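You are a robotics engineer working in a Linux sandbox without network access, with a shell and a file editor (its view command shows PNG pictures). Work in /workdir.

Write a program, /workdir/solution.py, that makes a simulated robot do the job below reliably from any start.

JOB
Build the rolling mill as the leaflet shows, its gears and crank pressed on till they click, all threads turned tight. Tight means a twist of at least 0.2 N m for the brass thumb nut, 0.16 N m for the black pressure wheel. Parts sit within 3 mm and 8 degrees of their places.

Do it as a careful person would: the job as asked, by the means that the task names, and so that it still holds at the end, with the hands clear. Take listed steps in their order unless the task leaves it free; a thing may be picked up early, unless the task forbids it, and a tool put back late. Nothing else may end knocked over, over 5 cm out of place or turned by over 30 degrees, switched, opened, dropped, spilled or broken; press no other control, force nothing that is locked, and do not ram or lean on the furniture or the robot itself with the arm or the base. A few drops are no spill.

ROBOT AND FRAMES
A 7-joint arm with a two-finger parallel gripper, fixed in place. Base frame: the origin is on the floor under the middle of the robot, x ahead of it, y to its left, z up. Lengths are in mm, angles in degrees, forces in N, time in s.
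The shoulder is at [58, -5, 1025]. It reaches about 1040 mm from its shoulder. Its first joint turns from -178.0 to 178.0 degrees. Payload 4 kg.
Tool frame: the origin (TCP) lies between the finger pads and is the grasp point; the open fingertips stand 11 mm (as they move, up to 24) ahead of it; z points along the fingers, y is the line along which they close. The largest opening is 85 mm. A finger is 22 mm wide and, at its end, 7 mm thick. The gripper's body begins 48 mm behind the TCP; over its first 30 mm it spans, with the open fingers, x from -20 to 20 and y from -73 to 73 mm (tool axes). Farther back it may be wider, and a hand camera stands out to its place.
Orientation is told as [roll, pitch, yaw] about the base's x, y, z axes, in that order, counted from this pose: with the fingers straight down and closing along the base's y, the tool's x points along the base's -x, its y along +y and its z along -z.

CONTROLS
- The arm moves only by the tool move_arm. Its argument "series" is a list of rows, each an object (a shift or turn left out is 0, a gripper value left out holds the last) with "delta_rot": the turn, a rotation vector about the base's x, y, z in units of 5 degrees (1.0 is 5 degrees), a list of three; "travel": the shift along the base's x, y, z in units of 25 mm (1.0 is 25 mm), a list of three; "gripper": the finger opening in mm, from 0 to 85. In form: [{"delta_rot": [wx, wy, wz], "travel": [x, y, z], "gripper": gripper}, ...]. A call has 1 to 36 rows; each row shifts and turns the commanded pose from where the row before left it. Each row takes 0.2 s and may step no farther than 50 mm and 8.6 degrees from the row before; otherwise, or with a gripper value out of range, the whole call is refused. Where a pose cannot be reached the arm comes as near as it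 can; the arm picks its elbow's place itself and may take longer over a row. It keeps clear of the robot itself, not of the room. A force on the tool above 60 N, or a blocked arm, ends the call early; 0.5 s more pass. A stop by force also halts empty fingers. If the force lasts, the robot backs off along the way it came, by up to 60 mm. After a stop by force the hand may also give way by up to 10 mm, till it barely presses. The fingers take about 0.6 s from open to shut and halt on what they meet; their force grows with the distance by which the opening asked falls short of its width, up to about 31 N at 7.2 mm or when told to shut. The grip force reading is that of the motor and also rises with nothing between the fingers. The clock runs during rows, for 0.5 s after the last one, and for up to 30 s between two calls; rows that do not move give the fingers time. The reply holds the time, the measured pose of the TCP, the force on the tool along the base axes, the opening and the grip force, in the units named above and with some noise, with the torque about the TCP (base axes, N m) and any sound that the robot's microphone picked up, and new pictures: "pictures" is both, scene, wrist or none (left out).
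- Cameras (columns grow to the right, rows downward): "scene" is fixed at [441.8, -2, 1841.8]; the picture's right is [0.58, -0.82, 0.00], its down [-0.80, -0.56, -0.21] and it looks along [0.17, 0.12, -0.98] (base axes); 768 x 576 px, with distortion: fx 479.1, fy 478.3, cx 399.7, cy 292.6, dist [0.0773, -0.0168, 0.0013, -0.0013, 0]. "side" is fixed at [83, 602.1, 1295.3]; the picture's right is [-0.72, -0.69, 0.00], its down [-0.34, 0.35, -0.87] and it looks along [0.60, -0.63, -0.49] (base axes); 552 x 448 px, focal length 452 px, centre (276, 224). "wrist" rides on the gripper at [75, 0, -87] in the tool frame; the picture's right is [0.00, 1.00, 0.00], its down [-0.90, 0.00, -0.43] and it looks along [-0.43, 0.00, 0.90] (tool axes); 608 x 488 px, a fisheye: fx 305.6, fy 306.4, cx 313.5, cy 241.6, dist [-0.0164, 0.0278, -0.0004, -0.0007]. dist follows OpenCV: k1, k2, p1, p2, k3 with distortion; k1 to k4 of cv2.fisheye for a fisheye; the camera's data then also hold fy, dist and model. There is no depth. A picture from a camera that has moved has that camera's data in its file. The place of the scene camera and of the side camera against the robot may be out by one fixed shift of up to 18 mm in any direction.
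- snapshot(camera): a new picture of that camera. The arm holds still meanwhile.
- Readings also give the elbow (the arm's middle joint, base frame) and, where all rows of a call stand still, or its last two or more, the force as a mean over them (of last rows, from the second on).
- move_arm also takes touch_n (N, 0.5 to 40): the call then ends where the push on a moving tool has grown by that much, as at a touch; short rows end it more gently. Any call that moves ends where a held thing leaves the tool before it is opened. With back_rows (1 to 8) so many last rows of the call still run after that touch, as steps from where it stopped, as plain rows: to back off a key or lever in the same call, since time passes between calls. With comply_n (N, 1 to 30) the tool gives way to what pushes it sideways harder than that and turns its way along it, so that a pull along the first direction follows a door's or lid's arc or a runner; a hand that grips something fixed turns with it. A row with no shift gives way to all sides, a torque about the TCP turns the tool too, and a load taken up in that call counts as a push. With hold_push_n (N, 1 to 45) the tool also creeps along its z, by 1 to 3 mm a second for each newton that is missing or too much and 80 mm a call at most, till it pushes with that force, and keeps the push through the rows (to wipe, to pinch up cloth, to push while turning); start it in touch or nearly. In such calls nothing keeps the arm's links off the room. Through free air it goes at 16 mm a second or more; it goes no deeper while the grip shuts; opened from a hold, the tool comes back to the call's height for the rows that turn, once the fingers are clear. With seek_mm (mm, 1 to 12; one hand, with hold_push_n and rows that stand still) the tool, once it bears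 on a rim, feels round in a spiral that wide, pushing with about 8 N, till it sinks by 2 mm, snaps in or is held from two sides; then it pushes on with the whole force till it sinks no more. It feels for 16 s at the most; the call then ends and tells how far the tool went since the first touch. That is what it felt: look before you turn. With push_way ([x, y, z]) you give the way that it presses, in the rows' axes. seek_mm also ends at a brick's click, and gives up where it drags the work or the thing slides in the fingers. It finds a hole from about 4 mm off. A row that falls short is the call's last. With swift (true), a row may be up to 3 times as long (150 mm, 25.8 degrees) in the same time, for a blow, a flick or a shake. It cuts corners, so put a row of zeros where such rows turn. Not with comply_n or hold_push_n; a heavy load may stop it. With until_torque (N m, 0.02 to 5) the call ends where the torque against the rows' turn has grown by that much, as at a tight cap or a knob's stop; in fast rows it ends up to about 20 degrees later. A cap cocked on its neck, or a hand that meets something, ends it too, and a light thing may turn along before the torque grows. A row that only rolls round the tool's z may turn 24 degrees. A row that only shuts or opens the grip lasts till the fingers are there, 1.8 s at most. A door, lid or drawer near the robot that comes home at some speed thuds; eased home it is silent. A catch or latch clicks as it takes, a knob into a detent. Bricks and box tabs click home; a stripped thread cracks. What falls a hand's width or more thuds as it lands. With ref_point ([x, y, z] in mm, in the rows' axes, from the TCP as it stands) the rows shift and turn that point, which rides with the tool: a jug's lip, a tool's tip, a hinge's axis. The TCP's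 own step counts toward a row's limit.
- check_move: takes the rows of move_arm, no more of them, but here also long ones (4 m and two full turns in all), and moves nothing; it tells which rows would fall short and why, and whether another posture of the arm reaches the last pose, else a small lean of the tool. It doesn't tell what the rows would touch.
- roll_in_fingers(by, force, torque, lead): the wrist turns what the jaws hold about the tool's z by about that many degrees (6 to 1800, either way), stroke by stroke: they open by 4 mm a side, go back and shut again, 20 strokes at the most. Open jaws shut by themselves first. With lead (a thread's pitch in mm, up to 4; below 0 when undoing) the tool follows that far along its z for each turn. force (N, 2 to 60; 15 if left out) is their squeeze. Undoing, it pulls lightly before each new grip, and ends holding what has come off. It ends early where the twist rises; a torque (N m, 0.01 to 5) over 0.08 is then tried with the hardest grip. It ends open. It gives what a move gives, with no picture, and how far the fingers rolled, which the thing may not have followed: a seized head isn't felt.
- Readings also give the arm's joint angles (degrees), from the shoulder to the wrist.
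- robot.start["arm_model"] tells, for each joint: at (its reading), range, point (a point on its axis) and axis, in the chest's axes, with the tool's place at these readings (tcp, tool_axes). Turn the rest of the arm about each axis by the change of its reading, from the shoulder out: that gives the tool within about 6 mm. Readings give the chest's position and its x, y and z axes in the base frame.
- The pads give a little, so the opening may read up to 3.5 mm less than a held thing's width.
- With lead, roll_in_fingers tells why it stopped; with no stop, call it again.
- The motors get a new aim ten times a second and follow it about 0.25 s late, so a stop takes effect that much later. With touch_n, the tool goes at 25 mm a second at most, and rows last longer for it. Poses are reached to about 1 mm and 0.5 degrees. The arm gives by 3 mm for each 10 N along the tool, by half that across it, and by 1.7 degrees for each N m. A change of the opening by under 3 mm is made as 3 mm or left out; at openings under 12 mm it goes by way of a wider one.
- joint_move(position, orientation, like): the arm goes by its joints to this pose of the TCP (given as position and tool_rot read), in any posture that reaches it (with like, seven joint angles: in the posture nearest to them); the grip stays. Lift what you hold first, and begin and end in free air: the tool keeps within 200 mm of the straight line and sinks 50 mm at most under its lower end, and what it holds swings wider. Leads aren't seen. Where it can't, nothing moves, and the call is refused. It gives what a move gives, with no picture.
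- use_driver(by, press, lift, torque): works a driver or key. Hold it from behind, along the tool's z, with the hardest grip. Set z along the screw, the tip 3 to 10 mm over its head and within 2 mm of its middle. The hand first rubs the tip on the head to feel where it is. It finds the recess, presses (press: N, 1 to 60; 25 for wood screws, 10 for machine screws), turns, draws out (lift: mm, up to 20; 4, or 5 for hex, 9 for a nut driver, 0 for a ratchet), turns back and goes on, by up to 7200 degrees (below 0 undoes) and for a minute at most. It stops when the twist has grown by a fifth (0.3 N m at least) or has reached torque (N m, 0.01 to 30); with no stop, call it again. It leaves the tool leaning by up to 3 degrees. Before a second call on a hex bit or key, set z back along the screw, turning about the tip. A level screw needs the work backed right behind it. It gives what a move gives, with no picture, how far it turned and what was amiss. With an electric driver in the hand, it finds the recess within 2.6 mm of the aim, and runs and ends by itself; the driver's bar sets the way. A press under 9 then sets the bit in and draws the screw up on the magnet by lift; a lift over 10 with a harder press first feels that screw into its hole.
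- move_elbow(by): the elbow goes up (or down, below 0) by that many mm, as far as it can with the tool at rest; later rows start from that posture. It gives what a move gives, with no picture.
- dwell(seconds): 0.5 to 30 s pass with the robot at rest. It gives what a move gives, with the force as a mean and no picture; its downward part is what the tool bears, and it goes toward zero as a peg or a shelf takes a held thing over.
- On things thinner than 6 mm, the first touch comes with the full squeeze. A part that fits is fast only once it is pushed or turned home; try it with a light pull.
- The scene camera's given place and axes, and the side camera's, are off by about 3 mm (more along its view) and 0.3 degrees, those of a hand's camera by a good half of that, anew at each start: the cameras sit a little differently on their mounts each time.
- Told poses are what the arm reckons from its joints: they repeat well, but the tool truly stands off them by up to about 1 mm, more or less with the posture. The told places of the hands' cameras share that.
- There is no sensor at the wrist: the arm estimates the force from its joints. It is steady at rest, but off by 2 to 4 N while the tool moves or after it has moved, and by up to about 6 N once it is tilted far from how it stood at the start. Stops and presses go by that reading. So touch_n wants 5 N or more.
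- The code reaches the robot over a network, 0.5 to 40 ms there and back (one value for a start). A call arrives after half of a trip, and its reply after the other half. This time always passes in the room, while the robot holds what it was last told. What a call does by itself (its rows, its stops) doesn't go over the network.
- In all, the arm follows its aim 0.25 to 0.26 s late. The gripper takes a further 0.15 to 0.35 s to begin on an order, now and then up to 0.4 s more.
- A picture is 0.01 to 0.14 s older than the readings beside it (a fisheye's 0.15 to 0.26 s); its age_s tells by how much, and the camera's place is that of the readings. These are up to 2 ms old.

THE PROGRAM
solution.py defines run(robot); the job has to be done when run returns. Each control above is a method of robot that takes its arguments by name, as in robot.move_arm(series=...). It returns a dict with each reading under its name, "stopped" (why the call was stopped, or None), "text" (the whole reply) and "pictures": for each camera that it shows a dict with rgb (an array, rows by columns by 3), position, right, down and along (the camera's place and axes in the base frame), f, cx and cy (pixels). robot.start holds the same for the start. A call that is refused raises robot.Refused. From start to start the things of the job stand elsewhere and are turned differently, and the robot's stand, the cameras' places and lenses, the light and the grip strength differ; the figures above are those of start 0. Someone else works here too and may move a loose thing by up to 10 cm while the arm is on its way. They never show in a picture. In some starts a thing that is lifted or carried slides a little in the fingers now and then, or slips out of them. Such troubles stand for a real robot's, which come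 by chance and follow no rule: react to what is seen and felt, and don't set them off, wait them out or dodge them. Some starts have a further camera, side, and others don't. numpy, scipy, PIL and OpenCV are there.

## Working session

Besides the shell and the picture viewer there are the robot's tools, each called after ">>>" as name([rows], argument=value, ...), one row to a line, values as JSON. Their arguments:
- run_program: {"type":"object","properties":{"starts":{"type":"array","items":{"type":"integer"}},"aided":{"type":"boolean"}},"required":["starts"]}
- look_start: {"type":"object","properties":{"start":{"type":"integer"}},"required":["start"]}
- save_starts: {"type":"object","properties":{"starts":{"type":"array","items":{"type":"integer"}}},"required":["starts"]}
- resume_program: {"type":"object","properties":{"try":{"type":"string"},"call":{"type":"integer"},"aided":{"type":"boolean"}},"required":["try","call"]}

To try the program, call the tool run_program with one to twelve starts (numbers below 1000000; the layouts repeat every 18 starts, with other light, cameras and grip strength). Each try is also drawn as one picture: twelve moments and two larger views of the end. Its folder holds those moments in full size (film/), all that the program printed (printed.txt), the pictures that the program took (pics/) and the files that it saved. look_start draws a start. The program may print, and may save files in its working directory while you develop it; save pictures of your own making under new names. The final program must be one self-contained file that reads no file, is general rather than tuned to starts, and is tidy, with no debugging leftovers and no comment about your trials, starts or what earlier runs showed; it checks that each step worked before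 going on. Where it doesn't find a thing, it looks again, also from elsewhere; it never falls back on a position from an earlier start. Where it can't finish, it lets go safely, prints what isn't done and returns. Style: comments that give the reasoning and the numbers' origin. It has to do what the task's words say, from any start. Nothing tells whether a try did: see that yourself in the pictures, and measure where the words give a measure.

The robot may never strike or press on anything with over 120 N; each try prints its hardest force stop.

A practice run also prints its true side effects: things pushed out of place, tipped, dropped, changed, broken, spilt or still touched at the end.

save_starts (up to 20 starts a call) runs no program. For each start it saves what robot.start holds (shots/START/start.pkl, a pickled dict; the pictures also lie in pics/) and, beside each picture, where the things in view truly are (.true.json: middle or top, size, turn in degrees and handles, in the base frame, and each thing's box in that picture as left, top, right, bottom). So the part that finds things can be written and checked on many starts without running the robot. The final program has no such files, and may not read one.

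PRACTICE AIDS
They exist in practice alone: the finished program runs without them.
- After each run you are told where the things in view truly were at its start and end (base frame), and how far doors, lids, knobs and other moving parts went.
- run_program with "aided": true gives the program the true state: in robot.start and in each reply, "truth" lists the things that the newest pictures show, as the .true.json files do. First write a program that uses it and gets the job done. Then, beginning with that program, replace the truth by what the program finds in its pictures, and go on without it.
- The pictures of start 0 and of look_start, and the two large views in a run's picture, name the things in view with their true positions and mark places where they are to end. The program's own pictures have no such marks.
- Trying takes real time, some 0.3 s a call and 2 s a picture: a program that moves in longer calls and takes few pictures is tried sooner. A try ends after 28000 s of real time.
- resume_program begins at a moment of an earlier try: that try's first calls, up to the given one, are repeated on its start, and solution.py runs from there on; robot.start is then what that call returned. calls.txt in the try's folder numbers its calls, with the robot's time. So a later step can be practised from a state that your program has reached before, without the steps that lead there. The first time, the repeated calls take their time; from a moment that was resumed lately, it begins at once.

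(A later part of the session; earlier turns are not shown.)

View /workdir/pics/a.png

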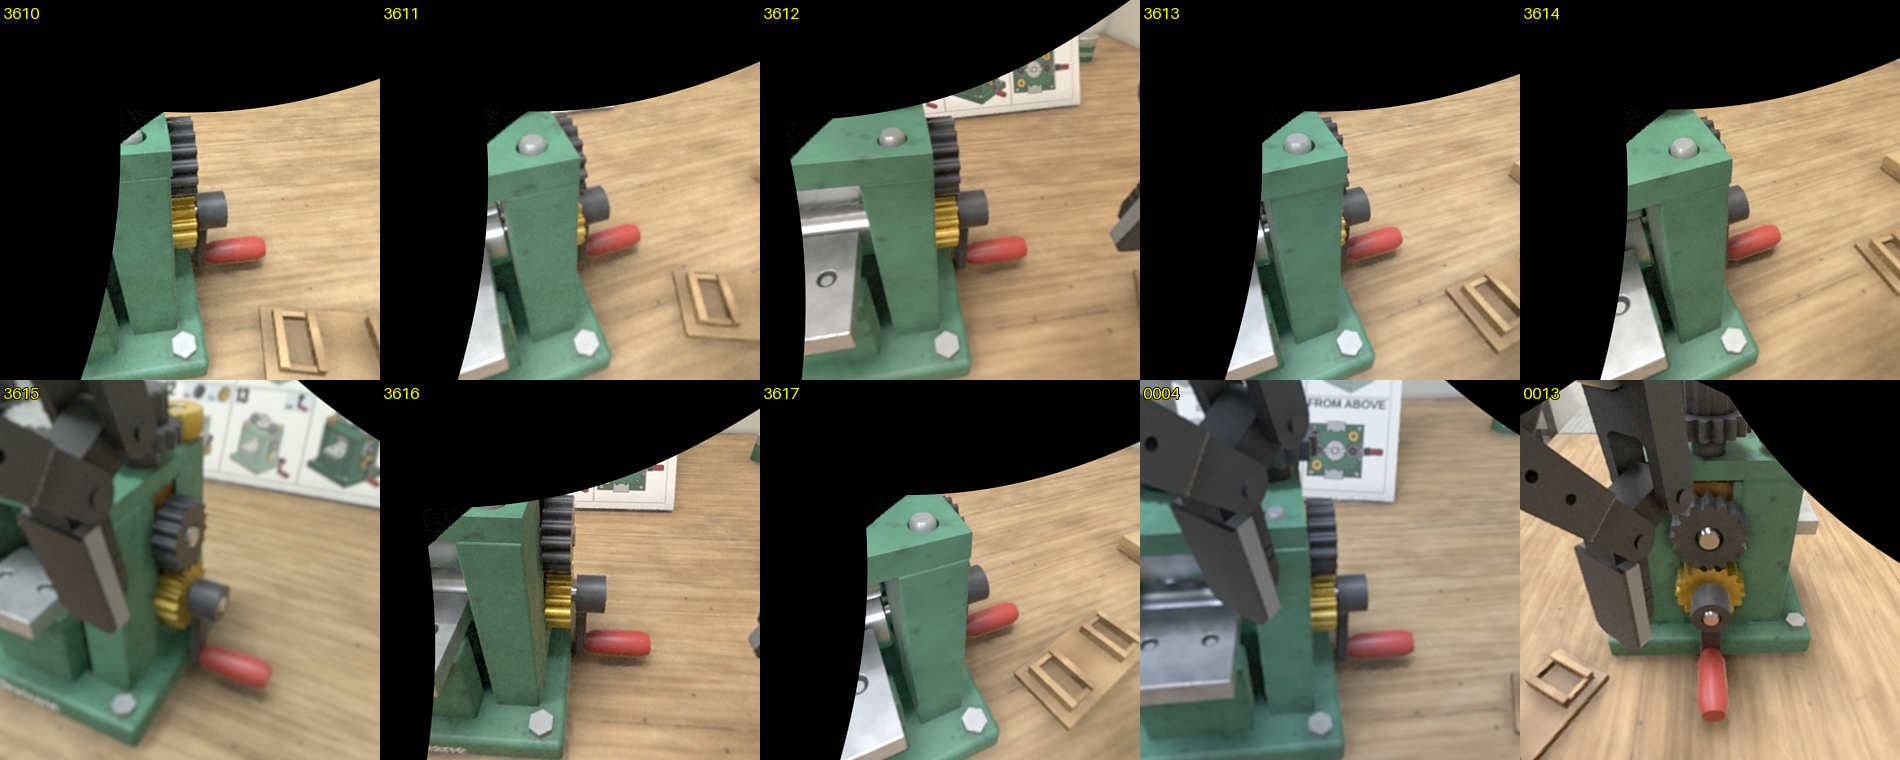

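```bash
cd /workdir; ls; ls src dev
```

```text
dev
pics
runs
shots
solution.py
src
src_020
src_023
src_024
src_027
src_028
start0
dev:
base.py
build.sh
ck.py
dims.py
drop.py
dv.py
e1.py
e2.py
e3.py
e4.py
e5.py
e6.py
e7.py
e8.py
ed.py
endv.py
final.py
final.sh
js.py
layout0.pkl
layout1.pkl
layout10.pkl
layout11.pkl
layout12.pkl
layout13.pkl
layout14.pkl
layout15.pkl
layout16.pkl
layout17.pkl
layout2.pkl
layout3.pkl
layout4.pkl
layout5.pkl
layout6.pkl
layout7.pkl
layout8.pkl
layout9.pkl
lg.sh
log.py
m.py
o1.txt
o2.txt
q.py
sl.py
sl2.py
sl3.py
sl4.py
sm.sh
sol.py
t.py
t1.py
t2.py
t3.py
t4.py
t5.py
te.py
tf.py
tg.py
tm.py
tp.py
ts.py
ts2.py
tv.py
tw.py
unused.py
vw.py
x1.py
x2.py

src:
00_head.py
10_geom.py
20_shapes.py
25_parts.py
30_view.py
40_arm.py
50_bench.py
60_plan.py
65_steps.py
70_builder.py
```

```bash
cd /workdir; grep -n "thumb nut" runs/028_start3614/log.txt | cut -c1-220 | head -80
```

```text
32:   found thumb nut [-237.99 -128.78    8.  ] 1.93
34:   found thumb nut [-124.6    96.68    8.  ] 1.87
207:   audit [('thumb nut', np.float64(0.14))]
208:Mishap: the thumb nut is not where it was.
209:TROUBLE the thumb nut is not where it was
225:   make_out thumb nut [(1.75, 1, 8), (1.83, 0, 8), (1.83, 0, 8), (1.31, 45, 11), (1.31, 45, 11)]
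226:EXAMINE thumb nut [42, 43, 44] [290.1726641324022, 280.08855918466537, 758.6832192447006] 1.83 [-238.12 -128.69    8.  ]
231:   audit [('thumb nut', np.float64(0.15))]
232:Mishap: the thumb nut is not where it was.
233:TROUBLE the thumb nut is not where it was
258:   make_out thumb nut [(1.76, 1, 8), (1.85, 0, 8), (1.83, 0, 8), (1.36, 45, 11), (1.35, 45, 11)]
259:EXAMINE thumb nut [51, 52, 53] [294.0133974185319, 286.1472991587643, 764.6832192447007] 1.85 [-238.02 -128.61    8.  ]
264:   audit [('thumb nut', np.float64(0.17))]
265:Mishap: the thumb nut is not where it was.
266:TROUBLE the thumb nut is not where it was
291:   make_out thumb nut [(1.77, 1, 8), (1.85, 0, 8), (1.84, 0, 8), (1.33, 45, 11), (1.33, 45, 11)]
292:EXAMINE thumb nut [60, 61, 62] [295.64473154585073, 286.89838727884353, 767.6832192447006] 1.85 [-238.15 -128.71    8.  ]
297:   audit [('thumb nut', np.float64(0.26))]
298:Mishap: the thumb nut is not where it was.
299:TROUBLE the thumb nut is not where it was
321:   make_out thumb nut [(1.79, 1, 9), (1.88, 0, 8), (1.86, 0, 8), (1.41, 45, 11), (1.28, 45, 11)]
322:EXAMINE thumb nut [68, 69, 70] [293.2672480458159, 287.02568810355325, 779.6832192447006] 1.88 [-238.18 -128.69    8.  ]
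327:   audit [('thumb nut', np.float64(0.28))]
328:Mishap: the thumb nut is not where it was.
329:TROUBLE the thumb nut is not where it was
348:   make_out thumb nut [(1.74, 1, 9), (1.79, 0, 8), (1.77, 0, 8), (1.34, 45, 11), (1.32, 45, 11)]
349:EXAMINE thumb nut [75, 76, 77] [288.4379063597324, 278.1956702062613, 763.6832192447006] 1.79 [-238.17 -128.72    8.  ]
354:   audit [('thumb nut', np.float64(0.12))]
355:Mishap: the thumb nut is not where it was.
356:TROUBLE the thumb nut is not where it was
372:   make_out thumb nut [(1.79, 1, 9), (1.87, 0, 8), (1.86, 0, 8), (1.33, 45, 11), (1.32, 45, 11)]
373:EXAMINE thumb nut [81, 82, 83] [290.0983910561391, 271.4915093163226, 763.6832192447006] 1.87 [-238.05 -128.71    8.  ]
497:== ck 199 thumb nut real 818s cpu 91s
498:ROUTE thumb nut 4.4 True w 24.4 [ 0.    0.   26.63] [ 0.  0. -1.] gripcost 0.32 
520:CHECK thumb nut 107 [1.0] [-0.44  0.6   0.  ] 0.0 0.73
534:CHECK thumb nut 108 [0.95] [0.6 1.1 0. ] 0.0 0.65
535:== ck 221 thumb nut real 1038s cpu 95s
536:ROUTE thumb nut 4.4 True w 24.4 [ 0.    0.   26.63] [ 0.  0. -1.] gripcost 0.32 
558:CHECK thumb nut 112 [1.0] [0.49 1.62 0.  ] 0.0 0.6
572:CHECK thumb nut 113 [0.95] [0.31 0.91 0.  ] 0.0 0.71
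```

```bash
cd /workdir; sed -n 195,400p runs/028_start3614/log.txt | cut -c1-200
```

```text
  #81 t244 move n3 touch_n=7 p[545.9 202.8 843.4] F[1.2 -0.5 -2.4] T[0.14 0.06 -0.06] o33.6 g40.8 j[5 86 -4 53 -64] 
   short -0.5
  #82 t246 move n3 g=39.6 p[545.9 202.8 843.4] F[0.5 -0.6 0.8] T[0.12 0.01 -0.06] o40.0 g0.0 j[5 86 -4 53 -64] 
  #83 t247 move n3 p[545.8 202.9 883.4] F[0.4 -1.0 0.6] T[0.07 0.02 -0.08] o40.0 g0.0 j[5 84 -4 59 -64] 
  #84 t250 move n10 pic g=85.0 p[424.2 228.8 875.5] F[1.0 0.1 0.5] T[-0.06 0.1 0.03] o85.3 g0.0 j[11 116 -4 30 -97] 
  view 38
CHECK short roller 38 [1.0] [-0.34  0.17  0.  ] 0.4 0.64
== ck 84 upper bearing real 404s cpu 50s
ROUTE upper bearing 5.1 True w 15 [ 0.    0.   34.47] [ 0.  0. -1.] gripcost 0.41 
  #85 t254 move n19 pic g=31.0 p[295.3 180.4 842.7] F[0.2 -0.5 1.3] T[0.04 0.01 0.06] o31.2 g0.1 j[-20 130 14 31 -16] 
  view 39
seen 39 [0.4  0.38 0.  ] [1.21] 0.7 1.0
   audit [('thumb nut', np.float64(0.14))]
Mishap: the thumb nut is not where it was.
TROUBLE the thumb nut is not where it was
  #86 t256 move n3 g=37.2 p[295.4 180.5 842.7] F[-0.5 -0.7 1.4] T[0.07 -0.12 0.1] o37.2 g0.1 j[-20 130 14 32 -17] 
  #87 t257 move n3 p[295.7 180.7 883.6] F[0.1 -1.3 1.0] T[0.13 -0.09 0.15] o37.2 g0.0 j[-23 126 9 40 -12] 
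== ck 87 upper bearing real 411s cpu 51s
  #88 t260 move n9 pic g=85.0 p[223.1 255.7 954.4] F[0.5 -1.3 0.2] T[0.24 -0.03 0.04] o85.3 g0.0 j[-34 122 3 50 -4] 
  view 40
   audit []
  #89 t262 move n7 pic g=85.0 p[287.5 189.1 954.4] F[0.9 0.4 0.4] T[-0.2 0.13 0.09] o85.3 g0.1 j[-26 123 2 50 -1] 
  view 41
   audit []
  #90 t264 move n8 pic g=85.0 p[349.7 216.2 818.7] F[1.6 -0.1 1.0] T[0.01 0.22 0.02] o85.3 g0.1 j[-20 120 18 33 -4] 
  view 42
  #91 t268 move n17 pic g=85.0 p[327.8 249.5 811.7] F[0.5 -1.0 1.4] T[0.13 0.03 0.05] o85.3 g0.0 j[-44 119 42 39 57] 
  view 43
  #92 t275 move n30 pic g=85.0 p[225.8 220.0 818.6] F[1.7 -0.7 1.5] T[0.21 0.25 0.06] o85.3 g0.1 j[7 136 -7 23 -85] 
  view 44
   make_out thumb nut [(1.75, 1, 8), (1.83, 0, 8), (1.83, 0, 8), (1.31, 45, 11), (1.31, 45, 11)]
EXAMINE thumb nut [42, 43, 44] [290.1726641324022, 280.08855918466537, 758.6832192447006] 1.83 [-238.12 -128.69    8.  ]
ROUTE upper bearing 5.1 True w 15 [ 0.    0.   34.47] [ 0.  0. -1.] gripcost 0.41 
  #93 t281 move n16 pic g=31.0 p[296.9 179.2 842.9] F[0.5 0.2 1.0] T[-0.02 -0.05 -0.08] o30.8 g0.0 j[-14 130 9 31 -10] 
  view 45
seen 45 [-0.17  0.13  0.  ] [0.26] 0.7 1.0
   audit [('thumb nut', np.float64(0.15))]
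Mishap: the thumb nut is not where it was.
TROUBLE the thumb nut is not where it was
  #94 t283 move n3 g=36.8 p[297.0 179.2 842.9] F[0.3 0.2 0.9] T[-0.04 -0.03 -0.09] o36.8 g0.1 j[-14 130 9 31 -10] 
  #95 t284 move n3 p[296.6 179.1 882.8] F[0.3 -1.4 -0.1] T[0.17 0.07 -0.1] o36.8 g0.1 j[-16 127 6 40 -7] 
== ck 95 upper bearing real 442s cpu 54s
  #96 t286 move n9 pic g=85.0 p[223.3 254.8 954.3] F[2.0 -1.0 1.0] T[0.11 0.29 0.0] o84.8 g0.0 j[-27 122 2 49 -2] 
  view 46
   audit []
  #97 t288 move n7 pic g=85.0 p[287.4 188.9 954.2] F[-0.8 0.2 1.1] T[-0.09 -0.18 0.0] o84.8 g0.0 j[-18 123 1 50 -1] 
  view 47
   audit []
  #98 t290 move n6 pic g=85.0 p[239.0 220.8 954.2] F[0.9 -0.5 0.8] T[0.18 0.16 0.04] o84.8 g0.1 j[-23 125 1 50 0] 
  view 48
   audit []
  #99 t292 move n7 pic g=85.0 p[309.1 294.4 954.0] F[0.1 -0.8 1.6] T[0.13 -0.07 0.07] o84.8 g0.0 j[-23 110 7 52 -7] 
  view 49
   audit []
  #100 t294 move n7 pic g=85.0 p[403.0 354.1 954.8] F[-1.2 -1.0 0.9] T[0.2 -0.25 -0.03] o84.8 g0.0 j[-19 90 11 59 -8] 
  view 50
   audit []
  #101 t297 move n9 pic g=85.0 p[354.4 222.3 824.2] F[0.2 0.6 0.4] T[-0.12 -0.02 0.02] o84.8 g0.0 j[-17 118 15 34 -1] 
  view 51
  #102 t301 move n17 pic g=85.0 p[331.6 255.9 818.5] F[0.8 -1.4 1.1] T[0.29 0.04 0.0] o84.8 g0.0 j[-42 118 38 40 60] 
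  view 52
  #103 t308 move n30 pic g=85.0 p[230.3 225.9 825.8] F[1.5 -0.9 -0.1] T[0.13 0.24 0.01] o84.8 g0.0 j[9 134 -7 26 -84] 
  view 53
   make_out thumb nut [(1.76, 1, 8), (1.85, 0, 8), (1.83, 0, 8), (1.36, 45, 11), (1.35, 45, 11)]
EXAMINE thumb nut [51, 52, 53] [294.0133974185319, 286.1472991587643, 764.6832192447007] 1.85 [-238.02 -128.61    8.  ]
ROUTE upper bearing 5.5 True w 15 [-0.   -2.   35.38] [ 0.    0.09 -1.  ] gripcost 0.47 
  #104 t315 move n16 pic g=31.0 p[303.6 185.4 850.0] F[1.4 0.4 1.2] T[0.0 0.17 -0.04] o31.2 g0.1 j[-11 123 6 40 -7] 
  view 54
seen 54 [-1.14 -1.13  0.  ] [-0.66] 0.76 1.0
   audit [('thumb nut', np.float64(0.17))]
Mishap: the thumb nut is not where it was.
TROUBLE the thumb nut is not where it was
  #105 t316 move n3 g=37.2 p[303.7 185.3 850.0] F[1.4 0.4 1.3] T[-0.02 0.18 -0.04] o37.2 g0.1 j[-11 123 6 40 -7] 
  #106 t317 move n3 p[302.9 185.2 890.6] F[0.7 -1.8 -0.2] T[0.32 0.06 -0.06] o37.2 g0.0 j[-12 120 5 48 -5] 
== ck 106 upper bearing real 481s cpu 59s
  #107 t320 move n9 pic g=85.0 p[223.0 255.6 954.7] F[1.2 -1.4 1.0] T[0.24 0.17 0.04] o85.3 g0.1 j[-22 122 2 50 -2] 
  view 55
   audit []
  #108 t322 move n7 pic g=85.0 p[287.3 189.1 954.7] F[0.5 -0.3 0.7] T[0.0 0.0 0.11] o85.3 g0.0 j[-14 123 0 49 1] 
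  view 56
   audit []
  #109 t324 move n6 pic g=85.0 p[238.7 221.6 954.9] F[0.9 -0.3 1.6] T[-0.06 0.08 0.09] o85.3 g0.0 j[-20 125 0 49 0] 
  view 57
   audit []
  #110 t326 move n7 pic g=85.0 p[309.2 295.0 954.5] F[0.8 -1.0 1.2] T[0.14 0.03 0.07] o85.3 g0.0 j[-19 110 6 52 -6] 
  view 58
   audit []
  #111 t328 move n7 pic g=85.0 p[402.9 353.9 954.8] F[0.1 -0.7 1.4] T[0.06 0.02 0.02] o85.3 g0.0 j[-16 90 8 59 -7] 
  view 59
   audit []
  #112 t331 move n9 pic g=85.0 p[355.8 223.1 828.7] F[1.6 -0.6 1.1] T[0.08 0.15 0.07] o85.3 g0.1 j[-14 118 12 35 2] 
  view 60
  #113 t335 move n17 pic g=85.0 p[333.9 256.4 821.9] F[0.4 1.1 1.3] T[-0.19 0.0 -0.03] o85.3 g0.1 j[-38 117 34 39 64] 
  view 61
  #114 t341 move n29 pic g=85.0 p[231.2 226.9 829.6] F[1.5 -0.7 2.2] T[0.11 0.16 -0.12] o85.3 g0.0 j[12 134 -9 27 -82] 
  view 62
   make_out thumb nut [(1.77, 1, 8), (1.85, 0, 8), (1.84, 0, 8), (1.33, 45, 11), (1.33, 45, 11)]
EXAMINE thumb nut [60, 61, 62] [295.64473154585073, 286.89838727884353, 767.6832192447006] 1.85 [-238.15 -128.71    8.  ]
ROUTE upper bearing 5.5 True w 15 [ 0.    2.   35.38] [-0.   -0.09 -1.  ] gripcost 0.47 
  #115 t348 move n16 pic g=31.0 p[301.8 183.3 851.2] F[-0.3 0.7 -0.1] T[-0.07 0.0 0.04] o30.8 g0.1 j[-8 124 4 40 -5] 
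  view 63
seen 63 [0.21 0.   0.  ] [0.38] 0.73 1.0
   audit [('thumb nut', np.float64(0.26))]
Mishap: the thumb nut is not where it was.
TROUBLE the thumb nut is not where it was
  #116 t350 move n3 g=36.8 p[301.9 183.4 851.3] F[-0.4 0.8 -0.3] T[-0.06 -0.01 0.04] o36.8 g0.0 j[-8 124 4 40 -5] 
  #117 t351 move n3 p[302.4 183.9 891.3] F[-0.1 -2.0 0.0] T[0.34 -0.02 -0.02] o36.8 g0.0 j[-8 121 3 48 -4] 
== ck 117 upper bearing real 522s cpu 64s
  #118 t353 move n9 pic g=85.0 p[222.5 254.9 955.1] F[1.0 -1.1 0.9] T[0.21 0.17 0.02] o85.3 g0.1 j[-19 122 1 50 -1] 
  view 64
   audit []
  #119 t355 move n7 pic g=85.0 p[287.1 188.7 956.2] F[0.4 -0.5 1.6] T[-0.01 0.05 -0.04] o85.3 g0.1 j[-10 124 0 50 0] 
  view 65
   audit []
  #120 t357 move n6 pic g=85.0 p[238.9 222.0 955.6] F[1.6 -0.5 0.8] T[0.19 0.3 -0.03] o85.3 g0.0 j[-16 125 0 50 0] 
  view 66
   audit []
  #121 t359 move n7 pic g=85.0 p[309.2 294.5 955.1] F[0.0 -0.2 0.8] T[-0.04 -0.05 0.03] o85.3 g0.0 j[-16 109 5 52 -5] 
  view 67
   audit []
  #122 t362 move n8 pic g=85.0 p[353.2 223.5 840.5] F[0.8 -0.8 1.5] T[0.1 0.11 0.08] o85.3 g0.1 j[-11 118 8 36 6] 
  view 68
  #123 t366 move n17 pic g=85.0 p[331.0 257.3 834.2] F[1.8 0.1 2.6] T[0.13 0.14 0.06] o85.3 g0.0 j[-36 116 29 40 69] 
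  view 69
  #124 t372 move n29 pic g=85.0 p[229.2 227.5 841.4] F[0.9 -1.3 1.5] T[0.24 0.07 -0.01] o85.3 g0.1 j[14 133 -9 29 -82] 
  view 70
   make_out thumb nut [(1.79, 1, 9), (1.88, 0, 8), (1.86, 0, 8), (1.41, 45, 11), (1.28, 45, 11)]
EXAMINE thumb nut [68, 69, 70] [293.2672480458159, 287.02568810355325, 779.6832192447006] 1.88 [-238.18 -128.69    8.  ]
ROUTE upper bearing 5.5 True w 15 [-0.   -2.   35.38] [ 0.    0.09 -1.  ] gripcost 0.47 
  #125 t379 move n15 pic g=31.0 p[317.1 196.0 837.6] F[-0.3 -0.2 1.8] T[0.01 -0.09 0.07] o30.8 g0.1 j[-7 131 7 24 -7] 
  view 71
seen 71 [-0.51 -0.31  0.  ] [-1.36] 0.73 1.0
   audit [('thumb nut', np.float64(0.28))]
Mishap: the thumb nut is not where it was.
TROUBLE the thumb nut is not where it was
  #126 t380 move n3 g=36.8 p[317.1 196.0 837.6] F[-0.3 -0.2 1.8] T[0.01 -0.1 0.07] o36.8 g0.0 j[-7 131 7 24 -7] 
  #127 t381 move n3 p[317.5 195.7 877.6] F[1.8 -0.1 0.5] T[-0.03 0.12 0.05] o36.8 g0.1 j[-9 128 4 33 -5] 
== ck 127 upper bearing real 560s cpu 68s
  #128 t384 move n9 pic g=85.0 p[223.5 256.0 955.7] F[1.0 -0.4 2.0] T[0.06 0.02 0.05] o85.3 g0.1 j[-20 122 2 50 -2] 
  view 72
   audit []
  #129 t386 move n7 pic g=85.0 p[286.6 189.4 954.9] F[1.2 0.8 1.6] T[-0.08 0.21 0.05] o85.3 g0.0 j[-11 123 1 50 -1] 
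  view 73
   audit []
  #130 t388 move n6 pic g=85.0 p[239.1 222.3 955.1] F[2.2 0.2 0.2] T[-0.06 0.41 0.04] o85.3 g0.0 j[-17 125 0 50 0] 
  view 74
   audit []
  #131 t390 move n9 pic g=85.0 p[348.8 214.3 824.5] F[1.0 1.2 2.1] T[-0.2 0.14 0.05] o85.3 g0.0 j[-8 120 6 32 8] 
  view 75
  #132 t395 move n17 pic g=85.0 p[326.2 248.2 818.0] F[0.9 -0.1 1.9] T[0.0 0.02 0.02] o85.3 g0.0 j[-32 119 30 36 68] 
  view 76
  #133 t401 move n30 pic g=85.0 p[224.2 218.1 824.7] F[1.7 -0.6 1.7] T[0.09 0.18 0.05] o85.3 g0.0 j[18 136 -14 25 -76] 
  view 77
   make_out thumb nut [(1.74, 1, 9), (1.79, 0, 8), (1.77, 0, 8), (1.34, 45, 11), (1.32, 45, 11)]
EXAMINE thumb nut [75, 76, 77] [288.4379063597324, 278.1956702062613, 763.6832192447006] 1.79 [-238.17 -128.72    8.  ]
ROUTE upper bearing 5.5 True w 15 [ 0.    2.   35.38] [-0.   -0.09 -1.  ] gripcost 0.47 
  #134 t408 move n16 pic g=31.0 p[316.7 196.1 836.6] F[-0.9 -0.8 1.0] T[0.11 -0.03 0.01] o31.2 g0.0 j[-4 131 3 24 -5] 
  view 78
seen 78 [0.04 0.07 0.  ] [1.08] 0.68 1.0
   audit [('thumb nut', np.float64(0.12))]
Mishap: the thumb nut is not where it was.
TROUBLE the thumb nut is not where it was
  #135 t409 move n3 g=37.2 p[316.7 196.2 836.7] F[0.3 -1.2 1.6] T[0.15 0.12 0.06] o37.2 g0.1 j[-4 131 4 24 -6] 
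  #136 t410 move n3 p[316.4 196.1 876.9] F[1.5 -0.8 0.3] T[0.07 0.22 0.02] o37.2 g0.1 j[-5 128 3 33 -5] 
== ck 136 upper bearing real 595s cpu 73s
  #137 t413 move n9 pic g=85.0 p[222.9 255.4 955.4] F[1.3 -0.3 0.2] T[0.08 0.13 -0.02] o85.3 g0.0 j[-15 122 1 50 0] 
  view 79
   audit []
  #138 t415 move n7 pic g=85.0 p[286.9 189.3 955.1] F[0.3 -0.4 0.9] T[0.03 0.0 0.03] o85.3 g0.0 j[-7 124 0 50 0] 
  view 80
   audit []
  #139 t417 move n8 pic g=85.0 p[349.1 207.3 824.3] F[0.8 -0.1 1.8] T[-0.02 0.05 0.01] o85.3 g0.0 j[-4 121 3 32 11] 
  view 81
  #140 t422 move n17 pic g=85.0 p[327.5 240.8 818.4] F[1.5 -0.7 1.5] T[0.17 0.2 0.05] o85.3 g0.1 j[-28 120 26 34 71] 
  view 82
  #141 t428 move n30 pic g=85.0 p[226.3 213.1 825.3] F[1.8 -0.3 1.1] T[0.08 0.25 0.1] o85.3 g0.1 j[24 137 -19 26 -71] 
  view 83
   make_out thumb nut [(1.79, 1, 9), (1.87, 0, 8), (1.86, 0, 8), (1.33, 45, 11), (1.32, 45, 11)]
EXAMINE thumb nut [81, 82, 83] [290.0983910561391, 271.4915093163226, 763.6832192447006] 1.87 [-238.05 -128.71    8.  ]
ROUTE upper bearing 5.8 True w 15 [-0.   -4.16 36.11] [ 0.    0.17 -0.98] gripcost 0.55 
  #142 t434 move n15 pic g=31.0 p[304.8 185.5 817.1] F[1.2 0.6 1.4] T[-0.23 0.08 0.02] o30.8 g0.0 j[2 121 -1 40 1] 
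  view 84
seen 84 [0.64 0.4  0.  ] [-0.1] 0.61 1.0
   audit []
  #143 t436 move n6 g=31.0 p[360.1 228.1 791.7] F[0.5 -0.4 1.2] T[0.11 -0.07 -0.02] o30.8 g0.0 j[2 109 -1 44 1] 
  #144 t438 move n3 touch_n=7 p[360.3 228.3 776.6] F[0.2 -0.8 1.7] T[0.14 -0.06 0.06] o30.8 g0.0 j[2 109 -1 41 1] 
  #145 t440 move n4 pic g=0.0 p[360.4 228.3 776.7] F[0.4 -0.7 2.0] T[0.15 -0.07 0.06] o14.8 g41.0 j[2 109 -1 41 1] 
  view 85
hand grip 85
  #146 t441 move n3 p[360.0 228.4 806.7] F[0.3 -0.8 0.5] T[0.04 0.0 0.03] o14.8 g41.0 j[1 108 -1 46 1] 
  #147 t445 move n18 pic p[521.1 237.3 902.6] F[-0.0 -0.6 1.3] T[0.12 -0.09 -0.09] o14.8 g40.5 j[2 72 2 75 16] 
  view 86
frame [0.3  0.28 0.  ] 0.63
hand hover 86
  #148 t446 move n3 p[521.1 237.7 894.3] F[-0.1 1.0 0.4] T[-0.16 -0.12 -0.08] o14.8 g41.5 j[2 73 2 74 16] 
  #149 t448 move n3 touch_n=7 p[521.2 237.2 888.7] F[0.9 1.4 1.9] T[-0.26 0.09 -0.08] o14.8 g40.8 j[2 73 2 73 16] stopped in row 2: the force on the tool changed by as much as was asked; the commanded
  #150 t448 move n1 p[521.4 238.1 892.6] F[1.0 0.0 -0.6] T[-0.05 0.11 -0.1] o14.8 g41.2 j[2 73 2 74 16] 
  #151 t449 move n3 touch_n=7 p[520.5 236.8 888.2] F[0.2 -1.2 0.9] T[-0.02 0.11 -0.07] o14.8 g40.8 j[2 74 2 73 16] stopped in row 2: the force on the tool changed by as much as was asked; the commande
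   short 7.1
  #152 t452 move n5 hold_push_n=8 seek_mm=3 push_way=[-0.0 -0.0 -1.0] p[519.6 236.2 876.5] F[-1.8 -2.1 5.3] T[0.0 -0.15 0.01] o14.8 g40.9 j[1 75 2 70 16] the tool went since the first touch: [-0.6, -0
   left -4.6 [-0.45 -0.74 -4.6 ]
  #153 t454 move n3 g=20.8 p[519.6 236.2 876.5] F[-0.7 -1.0 1.4] T[0.04 -0.17 0.02] o20.4 g0.1 j[1 75 2 70 16] 
  #154 t455 move n3 p[519.5 236.3 916.4] F[1.1 -0.8 0.6] T[0.14 0.04 -0.04] o20.4 g0.0 j[1 72 2 76 16] 
  #155 t458 move n11 pic g=85.0 p[412.3 259.4 855.7] F[1.3 0.7 1.2] T[-0.14 0.1 -0.01] o85.3 g0.1 j[4 116 1 27 -11] 
  view 87
CHECK upper bearing 87 [1.0] [ 0.57 -0.12  0.  ] 0.3 0.78
```

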